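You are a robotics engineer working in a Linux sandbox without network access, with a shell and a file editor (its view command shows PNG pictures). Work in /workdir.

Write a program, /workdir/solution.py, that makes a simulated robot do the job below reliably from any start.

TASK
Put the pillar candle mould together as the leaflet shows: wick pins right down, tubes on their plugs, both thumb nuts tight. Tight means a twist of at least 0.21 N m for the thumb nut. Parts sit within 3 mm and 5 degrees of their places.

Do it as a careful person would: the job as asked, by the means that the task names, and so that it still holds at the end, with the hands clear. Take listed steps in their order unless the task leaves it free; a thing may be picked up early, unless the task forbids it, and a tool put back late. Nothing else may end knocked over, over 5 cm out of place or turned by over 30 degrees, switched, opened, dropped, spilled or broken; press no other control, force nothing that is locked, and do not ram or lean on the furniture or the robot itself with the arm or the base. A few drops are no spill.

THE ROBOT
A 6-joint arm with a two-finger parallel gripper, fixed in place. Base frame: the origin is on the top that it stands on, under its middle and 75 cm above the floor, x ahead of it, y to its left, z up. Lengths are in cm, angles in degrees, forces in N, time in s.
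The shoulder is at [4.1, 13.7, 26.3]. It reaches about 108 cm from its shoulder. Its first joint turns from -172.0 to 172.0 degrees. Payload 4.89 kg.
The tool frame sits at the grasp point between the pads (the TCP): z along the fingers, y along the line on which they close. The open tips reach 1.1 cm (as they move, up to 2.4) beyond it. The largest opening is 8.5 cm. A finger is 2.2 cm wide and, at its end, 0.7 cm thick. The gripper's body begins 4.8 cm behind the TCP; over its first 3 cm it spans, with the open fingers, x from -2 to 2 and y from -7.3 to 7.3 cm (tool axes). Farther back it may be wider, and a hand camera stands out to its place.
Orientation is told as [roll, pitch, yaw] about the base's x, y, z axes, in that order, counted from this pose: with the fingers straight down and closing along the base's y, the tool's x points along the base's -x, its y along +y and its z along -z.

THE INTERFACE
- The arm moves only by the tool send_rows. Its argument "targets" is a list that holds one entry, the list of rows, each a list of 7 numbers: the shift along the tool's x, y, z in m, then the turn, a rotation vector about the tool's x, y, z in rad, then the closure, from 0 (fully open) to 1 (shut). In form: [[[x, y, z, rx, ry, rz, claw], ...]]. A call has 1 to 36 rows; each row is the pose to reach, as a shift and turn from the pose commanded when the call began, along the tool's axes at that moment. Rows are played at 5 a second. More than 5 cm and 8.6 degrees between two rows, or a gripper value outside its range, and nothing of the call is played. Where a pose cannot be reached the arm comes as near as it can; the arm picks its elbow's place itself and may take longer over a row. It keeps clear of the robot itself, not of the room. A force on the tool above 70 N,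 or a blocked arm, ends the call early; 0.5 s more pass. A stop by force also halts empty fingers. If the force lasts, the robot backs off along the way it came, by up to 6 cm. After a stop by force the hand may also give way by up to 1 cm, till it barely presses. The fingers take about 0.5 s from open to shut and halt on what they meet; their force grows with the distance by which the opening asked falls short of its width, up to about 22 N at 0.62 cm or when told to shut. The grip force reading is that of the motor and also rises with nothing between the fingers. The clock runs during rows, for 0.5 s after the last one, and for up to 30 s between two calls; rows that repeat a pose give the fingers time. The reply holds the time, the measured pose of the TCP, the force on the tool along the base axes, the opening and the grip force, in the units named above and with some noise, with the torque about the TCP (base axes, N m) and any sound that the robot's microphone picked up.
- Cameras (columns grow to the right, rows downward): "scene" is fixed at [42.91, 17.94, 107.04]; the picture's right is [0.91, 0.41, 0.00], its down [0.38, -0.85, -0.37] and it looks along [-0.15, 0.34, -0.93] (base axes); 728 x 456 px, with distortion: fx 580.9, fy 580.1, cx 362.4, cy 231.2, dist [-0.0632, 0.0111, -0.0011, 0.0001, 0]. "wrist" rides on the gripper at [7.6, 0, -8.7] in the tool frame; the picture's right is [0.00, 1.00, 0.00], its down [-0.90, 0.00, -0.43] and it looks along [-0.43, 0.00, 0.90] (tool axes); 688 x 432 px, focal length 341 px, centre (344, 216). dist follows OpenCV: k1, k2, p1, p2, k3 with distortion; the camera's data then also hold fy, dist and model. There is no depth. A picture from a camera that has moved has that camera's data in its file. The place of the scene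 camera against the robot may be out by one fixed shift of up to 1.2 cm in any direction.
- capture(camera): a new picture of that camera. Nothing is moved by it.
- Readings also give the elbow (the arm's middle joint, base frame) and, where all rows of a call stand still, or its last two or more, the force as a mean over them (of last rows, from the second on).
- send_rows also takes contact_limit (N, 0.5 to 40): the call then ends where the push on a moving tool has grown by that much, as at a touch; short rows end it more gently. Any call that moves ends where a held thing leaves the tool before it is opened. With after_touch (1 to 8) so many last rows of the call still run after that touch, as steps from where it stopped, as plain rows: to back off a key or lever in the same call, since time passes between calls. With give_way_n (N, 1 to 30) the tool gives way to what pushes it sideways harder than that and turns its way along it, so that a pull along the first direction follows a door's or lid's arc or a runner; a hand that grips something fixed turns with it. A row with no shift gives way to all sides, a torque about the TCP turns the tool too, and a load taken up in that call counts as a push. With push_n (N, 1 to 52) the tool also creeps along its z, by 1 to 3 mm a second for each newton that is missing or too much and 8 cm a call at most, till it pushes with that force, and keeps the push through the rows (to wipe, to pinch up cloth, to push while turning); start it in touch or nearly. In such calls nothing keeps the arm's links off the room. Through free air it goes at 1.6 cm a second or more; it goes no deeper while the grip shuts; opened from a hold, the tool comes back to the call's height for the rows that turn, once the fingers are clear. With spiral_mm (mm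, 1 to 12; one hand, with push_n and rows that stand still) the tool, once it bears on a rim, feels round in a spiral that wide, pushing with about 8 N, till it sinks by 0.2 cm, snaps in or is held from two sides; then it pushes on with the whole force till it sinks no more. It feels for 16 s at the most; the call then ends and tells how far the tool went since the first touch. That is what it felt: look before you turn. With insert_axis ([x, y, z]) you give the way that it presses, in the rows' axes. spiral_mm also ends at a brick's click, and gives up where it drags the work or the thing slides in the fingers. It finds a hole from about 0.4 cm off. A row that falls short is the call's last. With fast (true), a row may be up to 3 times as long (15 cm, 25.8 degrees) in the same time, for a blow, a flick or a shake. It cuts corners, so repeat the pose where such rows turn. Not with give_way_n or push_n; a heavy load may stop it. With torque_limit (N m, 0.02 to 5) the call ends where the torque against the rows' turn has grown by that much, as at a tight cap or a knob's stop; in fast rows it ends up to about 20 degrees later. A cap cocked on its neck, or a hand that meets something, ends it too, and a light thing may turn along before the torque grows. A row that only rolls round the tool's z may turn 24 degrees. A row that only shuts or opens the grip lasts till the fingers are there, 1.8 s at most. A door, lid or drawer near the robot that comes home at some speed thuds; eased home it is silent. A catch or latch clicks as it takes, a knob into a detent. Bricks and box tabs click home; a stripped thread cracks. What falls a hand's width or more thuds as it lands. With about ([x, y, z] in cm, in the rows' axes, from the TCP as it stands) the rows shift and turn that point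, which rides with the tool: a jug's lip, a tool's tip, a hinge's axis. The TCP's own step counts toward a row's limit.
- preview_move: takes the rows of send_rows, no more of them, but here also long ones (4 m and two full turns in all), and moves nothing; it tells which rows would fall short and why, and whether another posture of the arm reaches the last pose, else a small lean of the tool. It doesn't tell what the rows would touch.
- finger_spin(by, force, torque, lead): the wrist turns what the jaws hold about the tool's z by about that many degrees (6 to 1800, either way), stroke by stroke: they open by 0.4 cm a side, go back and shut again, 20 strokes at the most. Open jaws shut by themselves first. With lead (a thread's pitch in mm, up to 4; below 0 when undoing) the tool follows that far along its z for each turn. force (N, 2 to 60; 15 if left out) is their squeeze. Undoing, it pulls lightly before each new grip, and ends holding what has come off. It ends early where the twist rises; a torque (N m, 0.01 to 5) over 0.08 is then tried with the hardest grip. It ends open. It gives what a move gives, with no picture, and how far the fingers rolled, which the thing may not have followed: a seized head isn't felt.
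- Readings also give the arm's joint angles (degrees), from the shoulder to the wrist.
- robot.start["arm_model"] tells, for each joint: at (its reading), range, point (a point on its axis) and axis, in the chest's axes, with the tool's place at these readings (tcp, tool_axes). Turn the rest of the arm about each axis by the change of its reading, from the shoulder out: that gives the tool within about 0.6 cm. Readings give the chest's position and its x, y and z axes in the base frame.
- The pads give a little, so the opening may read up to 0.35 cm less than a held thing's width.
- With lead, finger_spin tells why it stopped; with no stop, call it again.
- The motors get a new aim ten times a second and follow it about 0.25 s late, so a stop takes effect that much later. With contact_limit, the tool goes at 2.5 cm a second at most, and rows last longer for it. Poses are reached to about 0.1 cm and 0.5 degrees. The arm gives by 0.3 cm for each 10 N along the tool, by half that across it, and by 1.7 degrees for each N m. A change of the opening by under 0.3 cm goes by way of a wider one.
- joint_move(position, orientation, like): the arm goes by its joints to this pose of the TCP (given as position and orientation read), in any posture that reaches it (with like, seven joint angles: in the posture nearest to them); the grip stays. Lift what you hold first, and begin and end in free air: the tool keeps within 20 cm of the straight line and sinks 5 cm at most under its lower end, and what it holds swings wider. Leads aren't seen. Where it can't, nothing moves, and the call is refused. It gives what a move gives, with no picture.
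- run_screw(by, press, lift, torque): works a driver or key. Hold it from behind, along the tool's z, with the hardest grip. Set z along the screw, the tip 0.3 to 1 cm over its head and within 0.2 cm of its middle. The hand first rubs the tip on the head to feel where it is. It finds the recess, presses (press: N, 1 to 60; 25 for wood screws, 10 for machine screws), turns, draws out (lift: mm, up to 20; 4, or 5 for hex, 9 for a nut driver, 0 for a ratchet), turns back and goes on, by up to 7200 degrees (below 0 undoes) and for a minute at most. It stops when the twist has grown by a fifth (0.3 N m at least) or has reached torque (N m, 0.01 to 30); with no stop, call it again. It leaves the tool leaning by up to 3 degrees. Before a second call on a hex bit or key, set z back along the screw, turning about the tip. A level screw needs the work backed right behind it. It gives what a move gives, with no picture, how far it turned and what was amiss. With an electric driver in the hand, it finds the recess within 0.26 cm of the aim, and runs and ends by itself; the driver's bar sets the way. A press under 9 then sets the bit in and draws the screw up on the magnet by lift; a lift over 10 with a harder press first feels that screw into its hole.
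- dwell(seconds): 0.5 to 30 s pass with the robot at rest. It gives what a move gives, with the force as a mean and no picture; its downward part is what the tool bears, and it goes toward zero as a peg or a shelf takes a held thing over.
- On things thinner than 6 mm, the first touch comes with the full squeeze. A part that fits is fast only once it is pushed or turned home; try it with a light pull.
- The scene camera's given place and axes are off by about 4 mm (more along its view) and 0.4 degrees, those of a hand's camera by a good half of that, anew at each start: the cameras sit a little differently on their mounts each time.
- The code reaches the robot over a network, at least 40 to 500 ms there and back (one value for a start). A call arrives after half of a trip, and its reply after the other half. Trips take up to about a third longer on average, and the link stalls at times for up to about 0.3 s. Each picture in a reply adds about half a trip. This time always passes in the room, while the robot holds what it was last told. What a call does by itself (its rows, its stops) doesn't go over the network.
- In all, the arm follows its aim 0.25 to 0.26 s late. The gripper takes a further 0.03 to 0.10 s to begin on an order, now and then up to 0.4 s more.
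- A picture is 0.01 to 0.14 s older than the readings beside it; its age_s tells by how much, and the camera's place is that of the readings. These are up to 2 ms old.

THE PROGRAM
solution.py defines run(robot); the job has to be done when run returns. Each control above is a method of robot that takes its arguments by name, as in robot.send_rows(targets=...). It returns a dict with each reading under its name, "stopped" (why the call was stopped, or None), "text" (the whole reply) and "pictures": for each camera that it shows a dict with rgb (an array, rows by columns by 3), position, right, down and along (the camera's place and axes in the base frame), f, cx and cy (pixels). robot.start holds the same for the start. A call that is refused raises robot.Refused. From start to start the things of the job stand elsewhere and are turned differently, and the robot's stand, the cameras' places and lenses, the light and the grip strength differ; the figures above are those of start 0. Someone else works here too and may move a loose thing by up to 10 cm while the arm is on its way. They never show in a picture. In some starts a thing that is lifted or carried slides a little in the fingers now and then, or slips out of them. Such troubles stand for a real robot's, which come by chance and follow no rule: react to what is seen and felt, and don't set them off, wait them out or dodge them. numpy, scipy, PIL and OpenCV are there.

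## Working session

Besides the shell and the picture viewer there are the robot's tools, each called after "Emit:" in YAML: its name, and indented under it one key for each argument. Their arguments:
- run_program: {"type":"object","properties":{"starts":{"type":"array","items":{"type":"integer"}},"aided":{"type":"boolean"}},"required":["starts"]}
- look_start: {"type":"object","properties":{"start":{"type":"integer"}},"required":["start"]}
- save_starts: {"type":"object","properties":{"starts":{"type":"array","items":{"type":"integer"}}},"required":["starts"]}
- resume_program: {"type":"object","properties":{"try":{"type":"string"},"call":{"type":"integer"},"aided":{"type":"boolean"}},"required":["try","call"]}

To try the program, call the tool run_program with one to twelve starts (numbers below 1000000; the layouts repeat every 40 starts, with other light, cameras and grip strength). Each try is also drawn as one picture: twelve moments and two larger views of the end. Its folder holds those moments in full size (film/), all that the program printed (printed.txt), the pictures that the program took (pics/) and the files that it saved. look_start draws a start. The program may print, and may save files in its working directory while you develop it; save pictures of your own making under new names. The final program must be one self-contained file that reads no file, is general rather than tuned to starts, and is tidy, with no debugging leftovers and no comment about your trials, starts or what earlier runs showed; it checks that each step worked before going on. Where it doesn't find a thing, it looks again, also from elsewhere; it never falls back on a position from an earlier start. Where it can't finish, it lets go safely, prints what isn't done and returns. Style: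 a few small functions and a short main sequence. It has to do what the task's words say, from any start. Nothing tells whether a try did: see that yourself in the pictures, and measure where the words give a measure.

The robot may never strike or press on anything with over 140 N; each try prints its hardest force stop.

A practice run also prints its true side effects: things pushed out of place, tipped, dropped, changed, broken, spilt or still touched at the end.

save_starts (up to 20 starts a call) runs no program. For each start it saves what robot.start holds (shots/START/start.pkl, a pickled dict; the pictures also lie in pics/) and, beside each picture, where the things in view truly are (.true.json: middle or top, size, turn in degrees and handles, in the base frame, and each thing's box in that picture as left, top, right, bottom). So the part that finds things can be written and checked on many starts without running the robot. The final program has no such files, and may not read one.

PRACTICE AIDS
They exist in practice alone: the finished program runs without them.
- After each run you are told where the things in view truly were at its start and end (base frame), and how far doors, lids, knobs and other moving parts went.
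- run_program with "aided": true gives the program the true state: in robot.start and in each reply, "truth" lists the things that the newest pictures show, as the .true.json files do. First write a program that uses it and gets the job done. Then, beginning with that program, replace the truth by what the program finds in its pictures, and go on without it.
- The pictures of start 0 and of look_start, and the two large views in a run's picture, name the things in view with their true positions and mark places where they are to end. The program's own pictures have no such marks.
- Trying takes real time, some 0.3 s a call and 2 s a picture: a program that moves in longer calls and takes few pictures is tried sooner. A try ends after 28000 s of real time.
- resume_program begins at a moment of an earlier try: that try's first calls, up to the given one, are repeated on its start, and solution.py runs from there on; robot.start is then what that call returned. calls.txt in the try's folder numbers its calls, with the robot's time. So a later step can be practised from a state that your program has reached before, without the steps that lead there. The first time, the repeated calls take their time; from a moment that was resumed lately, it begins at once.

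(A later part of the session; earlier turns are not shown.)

```bash
cd /workdir && cat src/e_job.py
```

```text
# ---------------------------------------------------------------- picking up

def grips(kind, rest):
    """Ways to hold a part that rests tilted by this angle: drawback, and tool pose in its frame.

    A fallen part is best taken at a slant, so that the hand can turn it towards upright."""
    _, width, height = SIZE[kind]
    if kind in FLAT:
        turns = list(product((0, 180), (0, 0.25, -0.25), range(-12, 13, 6)))
        plain = product(range(-35, 36, 7), (0, -2, 2, -3.5, 3.5, -5, 5, -7, 7))
        righting = [(0, 120, 9.3), (1, 126, 9.3)]
    else:
        turns = list(product(range(0, 360, 15), [0], [0]))
        plain = product(range(-21, 22, 7), [0])
        righting = [(abs(lean - 45) / 7, rest - lean, 0) for lean in (38, 45, 52)]
    ways = [(abs(lean) / 7 + (shift / 3) ** 2 + 4, rest + lean, shift) for lean, shift in plain]
    if rest:
        ways = [(cost, side * slant, side * shift) for cost, slant, shift in ways + righting for side in (-1, 1)]
    for (cost, slant, shift), (yaw, aside, roll) in product(ways, turns):
        depth = BITE[kind] + HOLD[kind] - height + width / 2 * abs(np.radians(roll))
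        yield (cost + abs(aside) + abs(roll) / 1.2,
               flat(shift, aside, HOLD[kind], 0) @ pose(turn=(roll, 0, 0)) @ flat(0, 0, 0, yaw * (kind not in FLAT))
               @ pose(turn=(0, slant, 0)) @ DOWN @ flat(0, 0, depth - tip_reach(width), yaw * (kind in FLAT)))


def tip_height(T, width):
    """How low the fingertips come as they close on a thing of this width."""
    tips = [box_corners((-1.1, 1.1), (-gap / 2 - 0.7, gap / 2 + 0.7), (tip_reach(gap),))
            for gap in (width, width + JAW_PLAY)]
    return carry_points(T, np.vstack(tips))[:, 2].min()


def off_bench(T, width):
    """A grasp, lifted between its jaws as far as keeps the fingertips off the bench."""
    way = (0, 0, 1) - T[2, 1] * T[:3, 1]
    return pose(way / way[2] * max(0, TIP_GAP - tip_height(T, width))) @ T


def takes_hold(kind, part, grasp):
    """Whether both fingertips come far enough down the part's sides."""
    _, width, height = SIZE[kind]
    tips = carry_points(inv(part) @ grasp, box_corners((-1.1, 1.1), (-width / 2, width / 2), [tip_reach(width)]))
    if abs(part[2, 2]) < 0.6:
        depths = 0.18 * width - tips @ part[2, :3]
    else:
        depths = tips[:, 2] if part[2, 2] < 0 else (RIM_TOP if kind == "plate" else height) - tips[:, 2]
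        depths -= BITE[kind] / 3.3
    return depths.reshape(2, 2).max(0).min() > 0


def meets_studs(grip):
    """Whether a hand that holds the pad like this would touch a stud on the way down to its seat."""
    hand = hand_spheres(up(grip, SEAT["pad"] + 1), SIZE["pad"][1])
    studs = box_corners(STUDS, [0], np.linspace(SEAT["pad"], STUD_TOP, 12))
    return (norm(hand[:, None, :3] - studs, axis=2) < hand[:, 3:] + SIZE["stud"][0] / 2).any()


def way_out(kind, part, grasp, rating):
    """Stations that lift a part, first drawing it from under the robot's mounting plate."""
    columns, lifted = columns_of(kind, part), up(grasp, 3)
    shifts = [length * direction(yaw) for length in range(25) for yaw in range(0, 360, 30)]
    options = [(norm(shift) / 2, pose(shift) @ lifted) for shift in shifts
               if (beside_mount(columns[:, :3] + shift) > columns[:, 3] + 1.2).all()]
    return [up(grasp, 2.5), best_option(options, rating, np.any) if options[0][0] else lifted]


def approach(arm, grasp):
    """Stations to the place above a grasp from which the part is looked at."""
    hover = raised(grasp, grasp[2, 3] + 7.5)
    if apart(arm.T, hover) < 3 and norm(turn_of(inv(arm.T) @ hover)) < 20:
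        return [hover]
    return arm.route(hover, CRUISE)


def choose_grasp(bench, kind, part):
    """The best grasp that the arm can reach, and the stations that lift the part from there."""
    arm, width = bench.arm, SIZE[kind][1]
    awkwardness = bench.awkwardness(width + JAW_PLAY, skip=part)
    inward = pose(-0.4 * direction(heading(part[:3, 3] - SHOULDER)))
    ends = [part, part @ overturn(kind)] if fallen(part) and kind in ("pin", "tube") else [part]
    options = [(drawback, end @ grip) for drawback, grip in grips(kind, 90 * int(tilt(part) / 90 + 4 / 9))
               for end in ends]
    options = [(drawback + 8 * abs(T[2, 1]) * (kind not in FLAT), off_bench(T, width))
               for drawback, T in options if T[2, 2] < -0.4]

    def rating(T):
        return awkwardness(T) + 2.5 * (kind == "pad" and not fallen(part) and meets_studs(inv(part) @ T))

    def feasible(T):
        lift = way_out(kind, part, T, awkwardness)
        return arm.can_follow([*approach(arm, T), inward @ T, T, *lift, raised(lift[-1], CRUISE)])
    grasp = best_option([option for option in options if takes_hold(kind, part, option[1])], rating, feasible)
    return grasp, way_out(kind, part, grasp, awkwardness)


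def locate(bench, kind):
    """Go to a loose part and look at it closely; returns its pose."""
    for _ in range(8):
        guess = bench.find(kind)
        if fallen(guess):
            bench.aim_at(middle_of(kind, guess), 24, range(0, 360, 20), (25, 10, -5))
        else:
            bench.arm.follow(*approach(bench.arm, choose_grasp(bench, kind, guess)[0]))
        seen = bench.find_again(kind, guess)
        if seen is not None:
            return seen
    raise Trouble(f"the {kind} was never where it had been seen")


def pick(bench, kind, part):
    """Take hold of a part, lift it, and see that it has come along."""
    arm, width = bench.arm, SIZE[kind][1]
    grasp, lift = choose_grasp(bench, kind, part)
    arm.claw = claw_for(width + JAW_PLAY)
    arm.follow(*approach(arm, grasp), up(grasp, BITE[kind] + 1))
    if not arm.feel(up(grasp, 0.15)):
        grasp = up(arm.T, TIP_GAP + tip_reach(width) - tip_reach(width + JAW_PLAY))
        if not takes_hold(kind, part, grasp):
            raise Trouble(f"the fingers met something on the way to the {kind}")
    arm.settle(grasp, within=(0.09, 0.09, np.clip(tip_height(grasp, width) - 0.08, 0.04, 0.2)))
    if kind == "pin" and fallen(part):
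        arm.lower_to(up(grasp, -TIP_GAP), 2.0)
    arm.shut_on(width)
    arm.held, arm.taken_from = square_in_hand(kind, inv(arm.T) @ part), part
    (bench.forget if holds(arm, kind) else bench.strike_off)(kind, part)
    check_held(arm, kind)
    arm.follow(*lift)
    if see_in_hand(bench, kind) > BITE[kind] / 3:
        raise Trouble(f"the {kind} slid in the fingers")


def square_in_hand(kind, held):
    """The part as the jaws centre it, its y turned to point along the line on which they close."""
    if kind in ("pin", "tube") and inv(held)[2, 3] < SIZE[kind][2] / 2:
        held = held @ overturn(kind)
    across = DOWN @ held
    slant, roll = heading((across[2, 2], across[0, 2])), -np.degrees(np.arcsin(across[1, 2]))
    return DOWN @ pose(across[:3, 3] * (1, 0, 1), (0, slant, 0)) @ pose(turn=(roll * (kind in FLAT), 0, 0))


def holds(arm, kind):
    width = SIZE[kind][1]
    return arm.held is not None and abs(arm.gap - width) < min(0.5, 0.6 * width)


def check_held(arm, kind):
    if not holds(arm, kind):
        raise Trouble(f"the {kind} is not in the fingers")


def see_in_hand(bench, kind):
    """Measure where the part sits in the fingers; returns how far it has slid."""
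    arm, before = bench.arm, bench.arm.held
    check_held(arm, kind)
    arm.held = pose_in_hand(bench.look(), kind, before)
    return apart(arm.held, before)


def let_go(arm):
    """Open the fingers a little if they are shut, and lift the hand clear."""
    if arm.claw == 1.0:
        arm.set_gap(min(arm.gap + JAW_PLAY, FULL_GAP))
    arm.held = None
    arm.follow(up(arm.T, np.clip(CRUISE - arm.T[2, 3], 0, 4)), raised(arm.T, CRUISE))
    arm.claw = 0.0


def lay_down(bench, kind):
    """Lower the held part on a bare patch of the bench, as nearly upright as the grip allows.

    A pad or plate that has been turned over is set down sloping, one end on the bench."""
    arm, slant = bench.arm, turn_of(DOWN @ bench.arm.held)[1]
    halfway, most = (abs(slant) - 80, 130) if kind in FLAT else (90, 90 + MOST_SLANT)
    rest = 0 if abs(slant) < MOST_SLANT and kind != "pin" else halfway if abs(slant) < most else 180
    resting = pose(turn=(0, np.copysign(rest, slant), 0))
    resting = up(resting, -carry_points(resting, corners_of(kind))[:, 2].min())
    room = ndimage.distance_transform_edt(ndimage.binary_closing(bench.green) & ~bench.wooden & ~bench.covered(1.0))
    spots = bench.cells[::5, ::5][room[::5, ::5] > 6]
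    places = [flat(*spot, yaw) @ resting for spot in spots for yaw in range(0, 360, 30)]
    options = [(apart(T, arm.T) / 30 + max(0, 6 - bench.read_map(room, carry_points(T, corners_of(kind))).min()), T)
               for T in places]
    awkwardness = bench.awkwardness(SIZE[kind][1] + JAW_PLAY)
    onward = [grip for drawback, grip in grips(kind, rest * (rest >= 90))
              if drawback == 0 and (resting @ grip)[2, 2] < -0.4 and abs((resting @ grip)[2, 1]) < 0.01][:4]

    def next_grasp(T):
        return min((T @ grip for grip in onward), key=awkwardness, default=T @ inv(arm.held))

    def stations(T):
        return arm.route(up(T, 5) @ inv(arm.held), STUD_TOP + 2 + (T @ inv(arm.held))[2, 3] + SIZE[kind][2])
    place = best_option(options, lambda T: awkwardness(T @ inv(arm.held)) + awkwardness(next_grasp(T)),
                        lambda T: arm.can_follow(stations(T)) and arm.can_follow(arm.route(next_grasp(T), CRUISE)))
    arm.follow(*stations(place))
    if arm.feel(up(place, 0.3 * (rest % 90 == 0)) @ inv(arm.held), 2.5) and rest % 90 == 0:
        arm.lower_to(place @ inv(arm.held), 2.0)
    let_go(arm)
    bench.scan(middle_of(kind, place), 30)


def fetch(bench, kind):
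    """Get a part into the fingers. One that has fallen over is first stood up, unless it is a pin."""
    for _ in range(5):
        part = locate(bench, kind)
        pick(bench, kind, part)
        if not fallen(part) or kind == "pin" and tilt(DOWN @ bench.arm.held) < MOST_SLANT:
            return
        lay_down(bench, kind)
    raise Trouble(f"the {kind} could not be turned upright")


# ---------------------------------------------------------------- fitting

def is_over(arm, seat):
    return arm.held is not None and norm((arm.T @ arm.held - seat)[:2, 3]) < 1


def insert(bench, kind, seat, mouth):
    """Bring the held part to a seat that it begins to enter this far above."""
    arm, awkwardness = bench.arm, bench.awkwardness(SIZE[kind][1] + JAW_PLAY)

    def stations(T):
        above = up(T, STUD_TOP + 1 + BITE[kind] - T[2, 3]) @ inv(arm.held)
        return [arm.T] if is_over(arm, T) else arm.route(above, above[2, 3])
    turns = [(0, seat @ flat(0, 0, 0, yaw)) for yaw in range(0, 360, 180 if kind in FLAT else 15)]
    seat = best_option(turns, lambda T: awkwardness(T @ inv(arm.held)),
                       lambda T: arm.can_follow([*stations(T), T @ inv(arm.held)]))
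    arm.follow(*stations(seat))
    left = min(mouth, (arm.T @ arm.held - seat)[2, 3])
    guides = [(x, 0, 0) for x in (STUDS if kind in FLAT else (0,))]
    for attempt in range(10):
        see_in_hand(bench, kind)
        shift = PLAY[kind] * np.sqrt(attempt / 2) * direction(137.5 * attempt)
        aim = pose(shift) @ up(seat, left + 0.4) @ inv(arm.held)
        if arm.feel(aim, 2.5):
            arm.settle(aim, carry_points(arm.held, guides), (*[max(0.05, PLAY[kind] / 3)] * 2, 0.15))
        left = arm.lower_to(seat @ inv(arm.held), PUSH[kind])
        check_held(arm, kind)
        if left < SHORT[kind]:
            return let_go(arm)
        arm.feel(up(arm.T, 0.5 + max(0, mouth - left) * (kind not in FLAT)), 10)
        left = min(left, mouth) if kind in FLAT else mouth
    raise Trouble(f"the {kind} does not go down")


def press_home(bench, kind, x, sunk=0.0):
    """Press lightly on a part in its place; returns how far it stands proud, below 0 if it is missing."""
    arm, gap = bench.arm, PRESS_GAP[kind]
    top = up(bench.seat(kind, x), max(SIZE[kind][2], RIM_TOP) + tip_reach(gap) - sunk)
    place = min((top @ flat(0, 0, 0, yaw) @ DOWN for yaw in (0, 180)), key=bench.awkwardness(gap))
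    arm.claw = claw_for(gap)
    arm.travel(raised(up(place, 2), CRUISE), CRUISE)
    if arm.feel(up(place, 0.5), 3.0):
        arm.lower_to(place, PUSH[kind])
    proud = (arm.T - place)[2, 3]
    arm.follow(raised(up(place, 2), CRUISE))
    arm.claw = 0.0
    return proud


def put_back(bench, kind):
    """Set the held part down where it was taken from, or else on a bare patch, or else right here."""
    arm = bench.arm
    with suppress(Trouble):
        if holds(arm, kind) and not fallen(arm.taken_from) and not bench.on_mould(arm.taken_from[:3, 3]):
            insert(bench, kind, arm.taken_from, 2.0)
    with suppress(Trouble):
        if holds(arm, kind):
            lay_down(bench, kind)
    if arm.held is not None and arm.gap > 0.15:
        arm.feel(up(arm.T, -arm.T[2, 3]), 3.0)


def recover(bench, kind, seat):
    """After a mishap, free the hand and look round; tells whether the part was left at its seat."""
    arm, spots = bench.arm, [bench.arm.T]
    stuck = holds(arm, kind) and is_over(arm, seat) and not arm.feel(raised(arm.T, 24), 6)
    if not stuck:
        put_back(bench, kind)
    at_seat = is_over(arm, seat)
    if arm.held is not None:
        bench.mislaid.add(kind)
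        spots = glide(arm.T, flat(*arm.taken_from[:3, 3]) @ DOWN, step=25, swing=720)
    let_go(arm)
    for spot in spots:
        bench.scan(spot[:3, 3])
    bench.watch_base()
    return at_seat


def height_error(bench, kind, x, sunk=0.0):
    """How far a part stands above its place, by sight or else by touch; below 0 if it is missing."""
    return 0.0 if bench.inspect(kind, x, sunk) else press_home(bench, kind, x, sunk)


def fit_part(bench, kind, x):
    """Fetch a part and put it in its place; if it gets away or sits badly, take it up again."""
    proud = -np.inf
    for _ in range(7):
        seat, at_seat = bench.seat(kind, x), True
        try:
            if proud > 0:
                pick(bench, kind, up(seat, proud))
            else:
                fetch(bench, kind)
            insert(bench, kind, seat, MOUTH[kind] - SEAT[kind])
        except Trouble as trouble:
            print(f"Trying again: {trouble}.")
            at_seat = recover(bench, kind, seat)
        proud = height_error(bench, kind, x) if at_seat else -np.inf
        if abs(proud) < 0.3:
            return bench.fitted.append((kind, x))
    raise Trouble(f"the {kind} could not be fitted")


# ---------------------------------------------------------------- the thumb nuts

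def over_nut(bench, x, sunk):
    """The tool pose for turning a nut that has sunk this far, the fingertips above the plate's rim."""
    reach = SIZE["nut"][2] - NUT_BITE + tip_reach(SIZE["nut"][1]) - min(sunk, NUT_TRAVEL)
    return flat(*up(bench.seat("nut", x), reach)[:3, 3], split_yaw(bench.arm.T)[0]) @ DOWN


def spin(bench, x, sunk, by):
    """Turn a nut on; returns how far it has sunk and whether it has come tight."""
    arm, place = bench.arm, over_nut(bench, x, sunk)
    arm.feel(place)
    arm.settle(place, within=(0.07, 0.07, 0.07))
    reply = arm.read(arm.robot.finger_spin(by=float(by), force=15, torque=TIGHT_NM, lead=10 * PITCH))
    return sunk + reply["fingers rolled"] / 360 * PITCH, "torque asked" in (reply["stopped"] or "")


def turn_nut(bench, x, sunk, goal):
    """Turn a nut till it has sunk to the goal or is tight; tells whether it is tight."""
    arm, tight = bench.arm, False
    arm.claw = claw_for(SIZE["nut"][1] + JAW_PLAY)
    arm.travel(up(over_nut(bench, x, sunk), 2), CRUISE)
    for _ in range(8):
        by = (goal - sunk) / PITCH * 360
        if by > 45 and not tight:
            sunk, tight = spin(bench, x, sunk, min(by, 1000))
    let_go(arm)
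    return tight


def tighten_nuts(bench):
    """Run both nuts nearly down first: one tightened alone would tip the plate over its tube."""
    for x in STUDS:
        turn_nut(bench, x, 0.0, NUT_TRAVEL - NUT_SLACK)
        bench.watch_base(x)
    for x in STUDS[::-1] * 2:
        if not turn_nut(bench, x, NUT_TRAVEL - NUT_SLACK / 2, 2 * NUT_TRAVEL):
            raise Trouble("a thumb nut did not come tight")
        if abs(height_error(bench, "nut", x, NUT_TRAVEL)) > 0.3:
            raise Trouble("a thumb nut is stuck above the plate")


def run(robot):
    bench = Bench(Arm(robot))
    try:
        bench.survey()
        for kind, x in STEPS:
            fit_part(bench, kind, x)
        tighten_nuts(bench)
        print("The mould is together and both thumb nuts are tight.")
    except (Trouble, Failure, robot.Refused) as reason:
        left = ", ".join(kind for kind, _ in STEPS[len(bench.fitted):]) or "none"
        print(f"Stopped: {reason}. Parts not fitted: {left}. The thumb nuts are not tight.")
    with suppress(Trouble, robot.Refused):
        let_go(bench.arm)
        bench.arm.follow(raised(bench.arm.T, CRUISE + 11))
```

```bash
cd /workdir && cat src/c_vision.py
```

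```text
# ---------------------------------------------------------------- pictures

def tip_reach(gap):
    """How far the fingertips reach beyond the TCP at this opening."""
    return np.interp(gap, (0, 3.0, 4.1, 5.4, 6.5, 8.5), (2.41, 2.39, 2.24, 2.03, 1.76, 1.08))


def greenish(rgb):
    red, green, blue = np.moveaxis(np.asarray(rgb, float), -1, 0)
    return (green > red + 3) & (green > 60) & (1.88 * green > red + blue) & (blue > 0.75 * green) \
        & (blue < 1.1 * green)


class View:
    """A picture of the hand camera, balanced so that the bench top always has one colour."""

    BENCH = np.float32([115, 145, 138])

    def __init__(self, picture, tool, gap, camera, balance=None):
        rgb = np.asarray(picture["rgb"], np.float32)
        bench = rgb[::4, ::4][greenish(rgb[::4, ::4])]
        if len(bench) > 500:
            balance = self.BENCH / np.median(bench, axis=0)
        self.balance = balance
        self.rgb = rgb if balance is None else rgb * balance
        self.tool, self.camera = tool, camera
        self.focal, self.centre = picture["f"], np.array([picture["cx"], picture["cy"]]) - 0.5
        self.clear = self.beside_fingers(gap)

    def beside_fingers(self, gap):
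        mask = np.zeros(self.rgb.shape[:2], np.uint8)
        mask[2:-2, 2:-2] = 1
        half, tip = gap / 2, tip_reach(gap)
        for side in (-1, 1):
            end = box_corners((-1.2, 1.25), (half - 0.08, half + 0.85), (tip + 0.1,))
            root = box_corners((-1.2, 1.4), (half - 0.08, half + 1.7), (tip - 3.8,))
            links = box_corners((-1.0, 1.9), (half + 0.1, half + 5.0), (tip - 4.2, tip - 6.5))
            for corners in (np.vstack([end, root]), links):
                self.blank(mask, carry_points(inv(self.camera), corners * (1, side, 1)))
        return mask

    def blank(self, mask, corners):
        cv2.fillConvexPoly(mask, cv2.convexHull(self.pixels(corners).astype(np.int32)), 0)

    def beside(self, things):
        """This view without what these things hide."""
        view, mask = copy(self), self.clear.copy()
        for kind, T in things:
            self.blank(mask, carry_points(self.from_base() @ T, corners_of(kind)))
        view.clear = cv2.erode(mask, np.ones((7, 7)))
        return view

    def pixels(self, seen):
        return seen[..., :2] / np.maximum(seen[..., 2:], 0.1) * self.focal + self.centre

    def from_base(self):
        return inv(self.tool @ self.camera)

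    def shows(self, pixels):
        limit = np.array(self.clear.shape[::-1]) - 1
        index = np.clip(np.round(pixels), 0, limit).astype(int)
        return self.clear[index[..., 1], index[..., 0]] > 0

    def sample(self, points):
        """Colours at a grid of base-frame points, and which of them are in sight."""
        pixels = self.pixels(carry_points(self.from_base(), points)).astype(np.float32)
        return cv2.remap(self.rgb, pixels, None, cv2.INTER_LINEAR), self.shows(pixels)

    def plan(self, height, cell):
        """The picture redrawn from above on a level plane: points, colours, in sight."""
        eye = self.tool @ self.camera
        reach = min(1.25 * (eye[2, 3] - height), 50.0)
        middle = eye[:3, 3] + eye[:3, 2] * (eye[2, 3] - height)
        points = level_grid(middle, reach, cell, height)
        return (points, *self.sample(points))


def level_grid(middle, reach, cell, height):
    x, y = np.meshgrid(*(m + np.arange(-reach, reach, cell) for m in middle[:2]))
    return np.stack([x, y, np.full_like(x, height)], axis=-1)


def hues(rgb):
    """How much lighter, redder and bluer than the bench top a balanced picture is."""
    red, green, blue = np.moveaxis(np.log((rgb + 4) / (View.BENCH + 4)), -1, 0)
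    return green, red - green, blue - green


def coloured(rgb, kind):
    """Where a balanced picture has the colour of this kind of thing."""
    light, red, blue = hues(rgb)
    if kind == "bench":
        return (abs(red) < 0.09) & (abs(blue) < 0.09) & (light > -0.8)
    if kind == "base":
        return (red > 0.13) & (red < 0.42) & (abs(blue) < 0.14) & (light > -0.5)
    if kind == "pad":
        return (red > 0.72) & (blue < 0.1)
    if kind == "plate":
        return (blue > 0.2) & (red < 0.05)
    if kind == "block":
        return (red > 0.3) & (red < 0.72) & (blue < -0.2)
    if kind == "boss":
        return (red > 0.25) & (red < 0.75) & (blue < -0.68)
    return (light < -0.65) & (red > 0.08) & (red < 0.45) & (abs(blue) < 0.22)


# ---------------------------------------------------------------- outlines and their fit

def edge(start, end, weights):
    """Samples of a straight edge: point, tangent, and the colour mix that is higher on its left."""
    start, run = np.array(start, float), np.subtract(end, start)
    count = int(2.5 * norm(run)) + 1
    shares = (np.arange(count)[:, None] + 0.5) / count
    return np.c_[start + shares * run, np.tile([*run / norm(run), *weights], (count, 1))]


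def ring(x, radius, z, weights, count=24):
    """Samples of a circle; the colour mix is higher inside it."""
    angle = np.arange(count) * 2 * np.pi / count
    cos, sin, zero = np.cos(angle), np.sin(angle), np.zeros(count)
    return np.c_[x + radius * cos, radius * sin, zero + z, -sin, cos, zero,
                 np.tile(weights, (count, 1))]


def slab(kind, eye, weights, near, far):
    """A block's outline, at one height on the sides that face the eye and another elsewhere."""
    corners = np.array([(-1, -1), (1, -1), (1, 1), (-1, 1), (-1, -1)]) * SIZE[kind][:2] / 2
    sides = []
    for start, end in zip(corners, corners[1:]):
        z = near if ((eye[:2] - start) @ (start + end) > 0) == (eye[2] > 0) else far
        sides.append(edge((*start, z), (*end, z), weights))
    return np.vstack(sides)


def drum(radius, low, high, eye, weights):
    """The silhouette of a cylinder between these heights; the colour mix is higher inside it."""
    lower, upper = (ring(0, radius, z, np.sign(eye[2] - z) * weights, 36) for z in (low, high))
    side_shows, right = lower[:, :2] @ eye[:2] > radius ** 2, radius * direction(heading(eye) + 90)[:2]
    edges = [lower[side_shows != (eye[2] < low)], upper[side_shows != (eye[2] > high)]]
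    if abs(eye[2]) < norm(eye[:2]):
        edges += [edge((*right, low), (*right, high), weights), edge((*-right, high), (*-right, low), weights)]
    return np.vstack(edges)


def relief(kind, eye):
    """The edges that tell the upper side of pad or plate from the lower: plugs, or the rim's inside."""
    if kind == "pad":
        return np.vstack([ring(x, 1.52, 1.3, (1.5, 0, 0)) for x in PLUGS])
    return np.vstack([edge((-8 * side, 2.45 * side, 1.3), (8 * side, 2.45 * side, 1.3), (0, 0.5, 1))
                      for side in (-1, 1)])


def outline(kind, eye):
    """The edges that a thing shows to an eye at this place in its own frame."""
    above = eye[2] > 0
    face, mirror = (SIZE[kind][2], 1) if above else (0.0, -1)
    if kind == "base":
        edges = [slab(kind, eye, (1.5, -0.75, 0), 2.16, 2.16)]
    elif kind == "block":
        edges = [slab(kind, eye, (1, 0, -1), 0.0, face)]
        edges += [ring(x, 0.3, face, (-1, 0, 0.3), 12) for x in SLOTS]
    elif kind == "pad":
        edges = [slab(kind, eye, (0.7, -1, 0), 0.0, 0.6)]
        edges += [ring(x, 0.48, face, (-1, 0.5, 0)) for x in STUDS]
        edges += [ring(x, 0.5 if above else 0.25, 1.3 * above, (-1.5, 0, 0), 12) for x in PLUGS]
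    elif kind == "plate":
        edges = [border := slab(kind, eye, (0, -2, 1.9), 0.0, 0.5)]
        border[(abs(border[:, 0]) < 8.55) & (border[:, 2] > 0), 2] = RIM_TOP
        edges += [ring(x, 0.48, face, (0.5, 0, -1)) for x in STUDS]
        edges += [ring(x, 1.34, face, (0.3, 0.4, -1)) for x in PLUGS]
    elif kind == "tube":
        edges = [ring(0, 2.05, face, (1.6, -0.8, 0), 36), ring(0, 1.8, face, (-1.4, 0.4, 0))]
    else:
        edges = [drum(1.46, 0.55, 1.7, eye, mirror * np.array((0, -0.5, 0)))]
        if abs(eye[2]) > 0.5 * norm(eye):
            edges.append(ring(0, 0.43, face, (-0.5,) * 3))
            edges += [] if above else [ring(0, 0.85, 0.0, (0.5, 0.5, 0))]
    return np.vstack(edges) * ([1] * 6 + [mirror] * 3)


def find_edges(view, to_camera, samples, reach):
    """For each sample its pixel, its normal, the offset of the edge along that, and if found."""
    pixels = view.pixels(carry_points(to_camera, samples[:, :3]))
    along = view.pixels(carry_points(to_camera, samples[:, :3] + 0.01 * samples[:, 3:6])) - pixels
    along /= norm(along, axis=1, keepdims=True) + 1e-9
    normal = along[:, ::-1] * (-1, 1)
    steps = np.arange(-reach - 1, reach + 1.01, 0.25)
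    lines = pixels[:, None] + normal[:, None] * steps[:, None]
    colours = sum(cv2.remap(view.rgb, (lines + k * along[:, None]).astype(np.float32), None,
                            cv2.INTER_CUBIC, borderMode=cv2.BORDER_REPLICATE) for k in (-1, 0, 1))
    level = np.einsum("nsc,nc->ns", colours / 3, samples[:, 6:])
    fall = (level[:, :-6] - level[:, 6:]) * view.shows(lines[:, 3:-3])
    best, row = np.argmax(fall[:, 1:-1], axis=1) + 1, np.arange(len(fall))
    before, peak, after = fall[row, best - 1], fall[row, best], fall[row, best + 1]
    found = (peak >= np.maximum(before, after)) & (peak > 7) & view.shows(pixels)
    nudge = 0.125 * (before - after) / np.minimum(before - 2 * peak + after, -1e-6)
    return pixels, normal, steps[best + 3] + nudge * found, found


def fit_edges(kind, views, to_camera, spread, reaches):
    """Unknowns, of about this spread, that lay the outline on the pictures; and how well (0..1)."""
    spread = np.array(spread, float)
    values, nudges = np.zeros(len(spread)), np.eye(len(spread)) * 1e-3
    for reach in reaches:
        slopes, offsets, in_sight, total = [], [], 0, 0
        for view in views:
            M = to_camera(values, view)
            samples = outline(kind, inv(M)[:3, 3])
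            pixels, normal, offset, found = find_edges(view, M, samples, reach)
            moved = [view.pixels(carry_points(to_camera(values + n, view), samples[:, :3]))
                     for n in nudges]
            slopes.append((((moved - pixels) * normal).sum(2).T * 1e3)[found])
            offsets.append(offset[found])
            in_sight, total = in_sight + view.shows(pixels).sum(), total + len(pixels)
        slopes, offsets, change = np.vstack(slopes), np.concatenate(offsets), 0 * values
        for scale in np.geomspace(1.5 * reach, max(0.6, reach / 3), 5):
            weighted = slopes.T * 4 / (1 + ((offsets - slopes @ change) / scale) ** 2) ** 2
            change = np.linalg.solve(weighted @ slopes + np.diag(spread ** -2),
                                     weighted @ offsets - values / spread ** 2)
        values = values + change
    return values, (abs(offsets - slopes @ change) < 1).sum() / max(in_sight, 0.4 * total)


def best_fit(fits):
    return max(fits, key=lambda fit: fit[-1])


def fit_pose(kind, view, guess, spread, reaches, axes=None):
    """The pose near the guess that suits the picture best, and how well (0..1).

    The spread counts along and about the given axes, or else the thing's own."""
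    axes = guess if axes is None else axes
    inner, to_camera = inv(axes) @ guess, view.from_base()

    def placed(values):
        return axes @ pose(values[:3], values[3:]) @ inner
    values, match = fit_edges(kind, [view], lambda v, _: to_camera @ placed(v), np.maximum(spread, 1e-4), reaches)
    return placed(values), match


def calibrate(views, base):
    """The camera's true place on the hand and the base's pose, from several views of the base."""
    def unpack(values):
        return CAMERA @ pose(values[:3], values[3:6]), base @ flat(*values[6:])

    def to_camera(values, view):
        camera, placed = unpack(values)
        return inv(view.tool @ camera) @ placed
    spread = (0.3, 0.3, 0.3, 0.4, 0.4, 0.2, 1, 1, 0.005, 2)
    values, match = fit_edges("base", views, to_camera, spread, (10, 6, 3, 2, 1.5))
    return (*unpack(values), match)


# ---------------------------------------------------------------- finding things

def oblong_guesses(view, kind):
    length, width, height = SIZE[kind]
    points, rgb, in_sight = view.plan(max(height, 1.4), 0.25)
    mask = ndimage.binary_closing(coloured(rgb, kind) & in_sight, iterations=2)
    labels, _ = ndimage.label(ndimage.binary_opening(ndimage.binary_fill_holes(mask), iterations=5))
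    for label in np.flatnonzero(np.bincount(labels.ravel())[1:] / 16 > 0.5 * length * width) + 1:
        middle, sides, yaw = cv2.minAreaRect(points[labels == label][:, :2].astype(np.float32))
        hidden = length - max(sides)
        if -3.5 < hidden < 0.4 * length and -1.8 < min(sides) - width < 3.0:
            for shift in (0, -hidden / 2, hidden / 2) if hidden > 0.5 else (0,):
                yield flat(*middle, 0.0, yaw + 90 * (sides[1] > sides[0])) @ flat(shift, 0)


def round_guesses(view, kind):
    cell = 0.15
    points, rgb, in_sight = view.plan(SIZE[kind][2], cell)
    radius, brass = cell * np.hypot(*np.mgrid[-20:21, -20:21]), coloured(rgb, "boss")
    if kind == "tube":
        level = np.clip((2 * rgb[..., 0] - rgb[..., 1] - 85) / 50, 0, 1)
        inside, around = abs(radius - 1.92) < 0.13, abs(abs(radius - 1.92) - 0.4) < 0.12
    else:
        level = coloured(rgb, kind) | brass
        inside, around = radius < 1.4, abs(radius - 2.5) < 0.4
    score = cv2.filter2D((level * in_sight).astype(np.float32), -1,
                         inside / inside.sum() - around / around.sum())
    peaks = (score == ndimage.maximum_filter(score, 19)) & (score > (0.25 if kind == "tube" else 0.42))
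    for spot in points[peaks][np.argsort(-score[peaks])][:8]:
        if kind == "tube":
            yield flat(*spot[:2])
        elif in_sight[near := norm(points - spot, axis=-1) < 2].all():
            yield from nut_guesses(spot, points[brass & near])


def nut_guesses(spot, brass):
    """The ways a nut may rest here: leaning, upright, or, where its brass boss shows, fallen over."""
    rests = [(1.2, 47, yaw) for yaw in range(0, 360, 45)]
    if len(brass) < 12:
        rests += [(0.85, 0, 0)]
    else:
        rests += [(0.85, 180, 0)]
        rests += [(1.43, 90, heading(spot - brass.mean(0)) + yaw) for yaw in range(-40, 41, 20)]
    return [flat(*spot[:2], z, yaw) @ pose(turn=(0, lean, 0)) @ flat(0, 0, -0.85) for z, lean, yaw in rests]


def hidden_by(view, things, points):
    """Which points of a plan lie behind these things."""
    eye, mask = (view.tool @ view.camera)[:3, 3], np.zeros(points.shape[:2], np.uint8)
    for kind, T in things:
        rays = carry_points(T, corners_of(kind)) - eye
        shadow = eye + rays * (points[0, 0] - eye)[2] / np.minimum(rays[:, 2:], -1) - points[0, 0]
        cells = shadow[:, :2] / (points[1, 1] - points[0, 0])[:2]
        cv2.fillConvexPoly(mask, cv2.convexHull(cells.round().astype(np.int32)), 1)
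    return mask > 0


def steeliness(rgb):
    """About 1 for bare steel, and about 0 for both the bench and wood."""
    _, red, blue = hues(rgb)
    return (red + 1.25 * blue) / 0.17


def steel_lines(rgb, hidden):
    """Maps (0..1) of the thin steel lines in a plan, and of what no pin would lie beside."""
    ground = ndimage.grey_opening(cv2.blur(steeliness(rgb), (3, 3)), (7, 7))
    return np.dstack([np.clip(steeliness(rgb) - ground, 0, 1) * ~hidden, 0.7 * (ground > 0.8)])


def steel_patches(rgb, hidden):
    """Maps (0..1) of the small steel-grey patches in a plan, and of all else but bench."""
    light, red, blue = hues(cv2.blur(rgb, (3, 3)))
    other = hidden | (red > 0.33) | (blue < -0.075) | (light < -1.0)
    labels, _ = ndimage.label(ndimage.binary_opening((red > 0.08) > other, iterations=3))
    other |= (labels > 0) & (np.bincount(labels.ravel())[labels] > 4000)
    other = ndimage.binary_dilation(other, iterations=2)
    return np.dstack([np.clip(hues(rgb)[1] / 0.14, 0, 1) * ~other, 0.2 * other])


def lying(view, kind, standing, cell=0.13):
    """Poses of the tubes or pins that lie on their side among these standing things, best first."""
    _, width, length = SIZE[kind]
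    points, rgb, in_sight = view.plan(0.7 * width, cell)
    if kind == "pin":
        standing = [thing for thing in standing if thing[0] in ("stud", "pin")]
    hidden = ~in_sight | hidden_by(view, standing, points)
    maps = (steel_lines if kind == "pin" else steel_patches)(rgb, hidden).astype(np.float32)
    size, aside, fits = maps.shape[1::-1], round((width / 2 + 0.35) / cell), []
    centre, middle = (np.array(size) - 1) / 2, points.mean((0, 1))
    for yaw in range(0, 180, 2):
        turned = cv2.warpAffine(maps, cv2.getRotationMatrix2D(centre, yaw, 1), size)
        bar = cv2.blur(turned[..., 0], (round(length / cell), round(width / cell)))
        strip = cv2.blur(turned[..., 0] + turned[..., 1], (round(length / cell), 3))
        _, match, _, spot = cv2.minMaxLoc(bar - np.maximum(*(np.roll(strip, n, 0) for n in (aside, -aside))))
        x, y = (spot - centre) * cell
        if match > (0.42 if kind == "pin" else 0.55):
            fits.append((flat(*middle[:2], width / 2, yaw) @ pose((x + length / 2, y, 0), (0, -90, 0)), match))
    return distinct(kind, fits)


def pin_contrast(view, pin):
    """How clearly a steel line shows along a pin (0..1)."""
    across = np.cross(pin[:3, 2], (view.tool @ view.camera - pin)[:3, 3])
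    line = carry_points(pin, box_corners([0], [0], np.linspace(0, SIZE["pin"][2], 56)))
    rgb, in_sight = view.sample(line[:, None] + np.outer((-0.5, 0.5, -0.15, 0, 0.15), across / norm(across)))
    level = steeliness(rgb)
    return (np.tanh(np.maximum(level[:, 2:].mean(1) - level[:, :2].max(1), 0)) * in_sight.all(1)).mean()


def triangulate_pin(views, seen):
    """The pose of a fallen pin that the first view shows as if it lay on the bench, and how well it fits."""
    eye = (views[0].tool @ views[0].camera)[:3, 3]
    rays = carry_points(seen, [(0, 0, 0), (0, 0, SIZE["pin"][2])]) - eye

    def placed(values):
        """The pin with its ends raised and moved sideways, and slid along itself, by these amounts."""
        foot, head = eye + rays * (1 + values[:2, None] / rays[:, 2:]) + np.outer(values[2:4], seen[:3, 1])
        lean = heading((head[2] - foot[2], norm((head - foot)[:2])))
        return (flat(*(foot + head) / 2, heading(head - foot)) @ pose(turn=(0, lean, 0))
                @ flat(0, 0, values[4] - SIZE["pin"][2] / 2))

    def misfit(values):
        return -sum(pin_contrast(view, placed(values)) for view in views)
    values = min(np.array(list(product(*[np.arange(0, 7.1, 0.5)] * 2, [0], [0], [0]))), key=misfit)
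    for step in (0.5, 0.2):
        simplex = np.vstack([values, values + step * np.diag((1, 1, 0.3, 0.3, 1))])
        values = minimize(misfit, values, method="Nelder-Mead", options={"initial_simplex": simplex, "maxfev": 200}).x
    pin = placed(values)
    return seen if values[:2].max() < 0.6 else pin, min(pin_contrast(view, pin) for view in views)


def distinct(kind, fits):
    """The poses of these fits, best first, without those that show one thing twice."""
    found = []
    for T, _ in sorted(fits, key=lambda fit: -fit[1]):
        if all(offset(kind, T, other) > max(0.6 * SIZE[kind][0], 0.45 * SIZE[kind][2]) for other in found):
            found.append(T)
    return found


def on_bench(view, kind, T):
    """Whether bare bench shows round the thing, as it does not round a drawing or a patch of floor."""
    around = ring(0, 1.0, 0.0, (0, 0, 0), 36)[None, :, :3] * (np.array(SIZE[kind]) / 2 + (5 if kind in FLAT else 2.5))
    rgb, in_sight = view.sample(carry_points(T @ flat(0, 0, SIZE[kind][2] / 2), around) * (1, 1, 0))
    return (coloured(rgb, "bench") & in_sight).sum() > (20 if kind == "base" else 0.3 * max(in_sight.sum(), 12))


def fit_resting(view, kind, guess, rough):
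    """Fit a thing that rests on the bench; pad and plate may lie tilted on their rest."""
    if kind in FLAT:
        axes, spread, reaches = guess, (1, 1, 1, 10, 4, 4), (14, 9, 6, 4, 2.5, 2)
    else:
        axes, reaches = flat(*middle_of(kind, guess)), (12, 7, 4, 2.5, 2)
        spread = (1, 1, 0, 0, 0, 15 * norm(guess[:2, 2]) if kind in ROUND else 4)
    if not rough or kind == "tube":
        spread, reaches = np.divide(spread, 3), (3.5, 2.5, 2)
    return fit_pose(kind, view, guess, spread, reaches, axes)


def shows_relief(view, kind, T):
    to_camera = view.from_base() @ T
    pixels, _, _, found = find_edges(view, to_camera, relief(kind, inv(to_camera)[:3, 3]), 2)
    return found.sum() / max(view.shows(pixels).sum(), 20)


def detect(view, kind, known=()):
    """Poses of the things of this kind that rest on the bench in this view, best first."""
    guesses = list((round_guesses if kind in ROUND else oblong_guesses)(view, kind))
    if kind in FLAT:
        guesses = [T @ pose((0, 0, 0.8 + abs(roll) / 30), (roll, 0, 0))
                   for T in guesses for roll in range(-30, 31, 15)]
        guesses += [T @ overturn(kind) for T in guesses]
    fits = [fit_resting(view, kind, T, False) for T in known if kind in FLAT or not fallen(T)]
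    fits += [fit_resting(view, kind, T, True) for T in guesses]
    fits = [(T, match) for T, match in fits
            if match > (0.5 if kind in FLAT else 0.6) and -1 < T[2, 3] < 5 and on_bench(view, kind, T)]
    if kind in FLAT:
        fits = [(T, match + (0.5 if fallen(T) else shows_relief(view, kind, T)) / 2) for T, match in fits]
    return distinct(kind, fits)


def pin_stands(view, pin, unseen):
    """Whether a pin stands in this slot of the block: it shows as a line across the wood."""
    hole = carry_points(pin, (0, 0, SIZE["block"][2] - SLOT_FLOOR))
    away = hole - (view.tool @ view.camera)[:3, 3]
    patch = box_corners(np.linspace(0.5, 1.7, 10), np.linspace(-0.7, 0.7, 15), [0]).reshape(10, 15, 3)
    rgb, in_sight = view.sample(carry_points(flat(*hole, heading(away)), patch))
    if not in_sight.all() or not 0.15 < norm(away[:2]) / -away[2] < 1.3:
        return unseen
    profile = rgb[..., 0].mean(0)
    return abs(profile[5:10] / np.median(profile[[0, 1, 2, -3, -2, -1]]) - 1).max() > 0.06


def pin_slide(view, held):
    """How far a held pin has slid down: between the pads it shows as a dark band."""
    along = np.arange(carry_points(inv(held), (0, 0, 1.9))[2], SIZE["pin"][2] + 1, 0.05)
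    line = np.stack(np.broadcast_arrays(0.0, [[-0.05, 0, 0.05]], along[:, None]), axis=-1)
    bright = view.sample(carry_points(view.tool @ held, line))[0].mean((1, 2)) > 60
    return SIZE["pin"][2] + 0.2 - along[np.argmax(bright)] if bright.any() else 0.0


def pose_in_hand(view, kind, held):
    """The pose of a held part in the tool frame; it may have slid down since it was last seen."""
    if tilt(DOWN @ held) > (45 if kind in FLAT else 30):
        return held
    if kind == "pin":
        slide = pin_slide(view, held)
        return held @ flat(0, 0, -slide * (abs(slide) > 0.8))
    spread = (0.05, 0.02, 0.2, 0, 0.1, 0) if kind in ROUND else (0.4, 0.08, 0.3, 1, 3, 1)
    reaches = (4, 2.5, 2) if kind in ROUND else (10, 6, 4, 2.5, 2)
    T, match = best_fit(fit_pose(kind, view, up(view.tool @ held, -slide), spread, reaches)
                        for slide in np.arange(0, BITE[kind], 0.25))
    return inv(view.tool) @ T if match > 0.35 else held


def bench_bearing(picture):
    """The direction from the robot in which the fixed camera sees the green bench top."""
    points = level_grid(SHOULDER, 90, 2.0, 0.0).reshape(-1, 3)
    seen = (points - picture["position"]) @ np.c_[picture["right"], picture["down"], picture["along"]]
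    pixels = seen[:, :2] / np.maximum(seen[:, 2:], 1) * picture["f"] + (picture["cx"], picture["cy"])
    rgb = cv2.blur(np.asarray(picture["rgb"]), (5, 5))
    inside = ((pixels >= 0) & (pixels < rgb.shape[1::-1])).all(1) & (seen[:, 2] > 1)
    inside &= norm((points - SHOULDER)[:, :2], axis=1) < 90
    columns, rows = pixels[inside].astype(int).T
    green = points[inside][greenish(rgb[rows, columns])]
    return heading(green.mean(0) - SHOULDER) if len(green) > 20 else None
```

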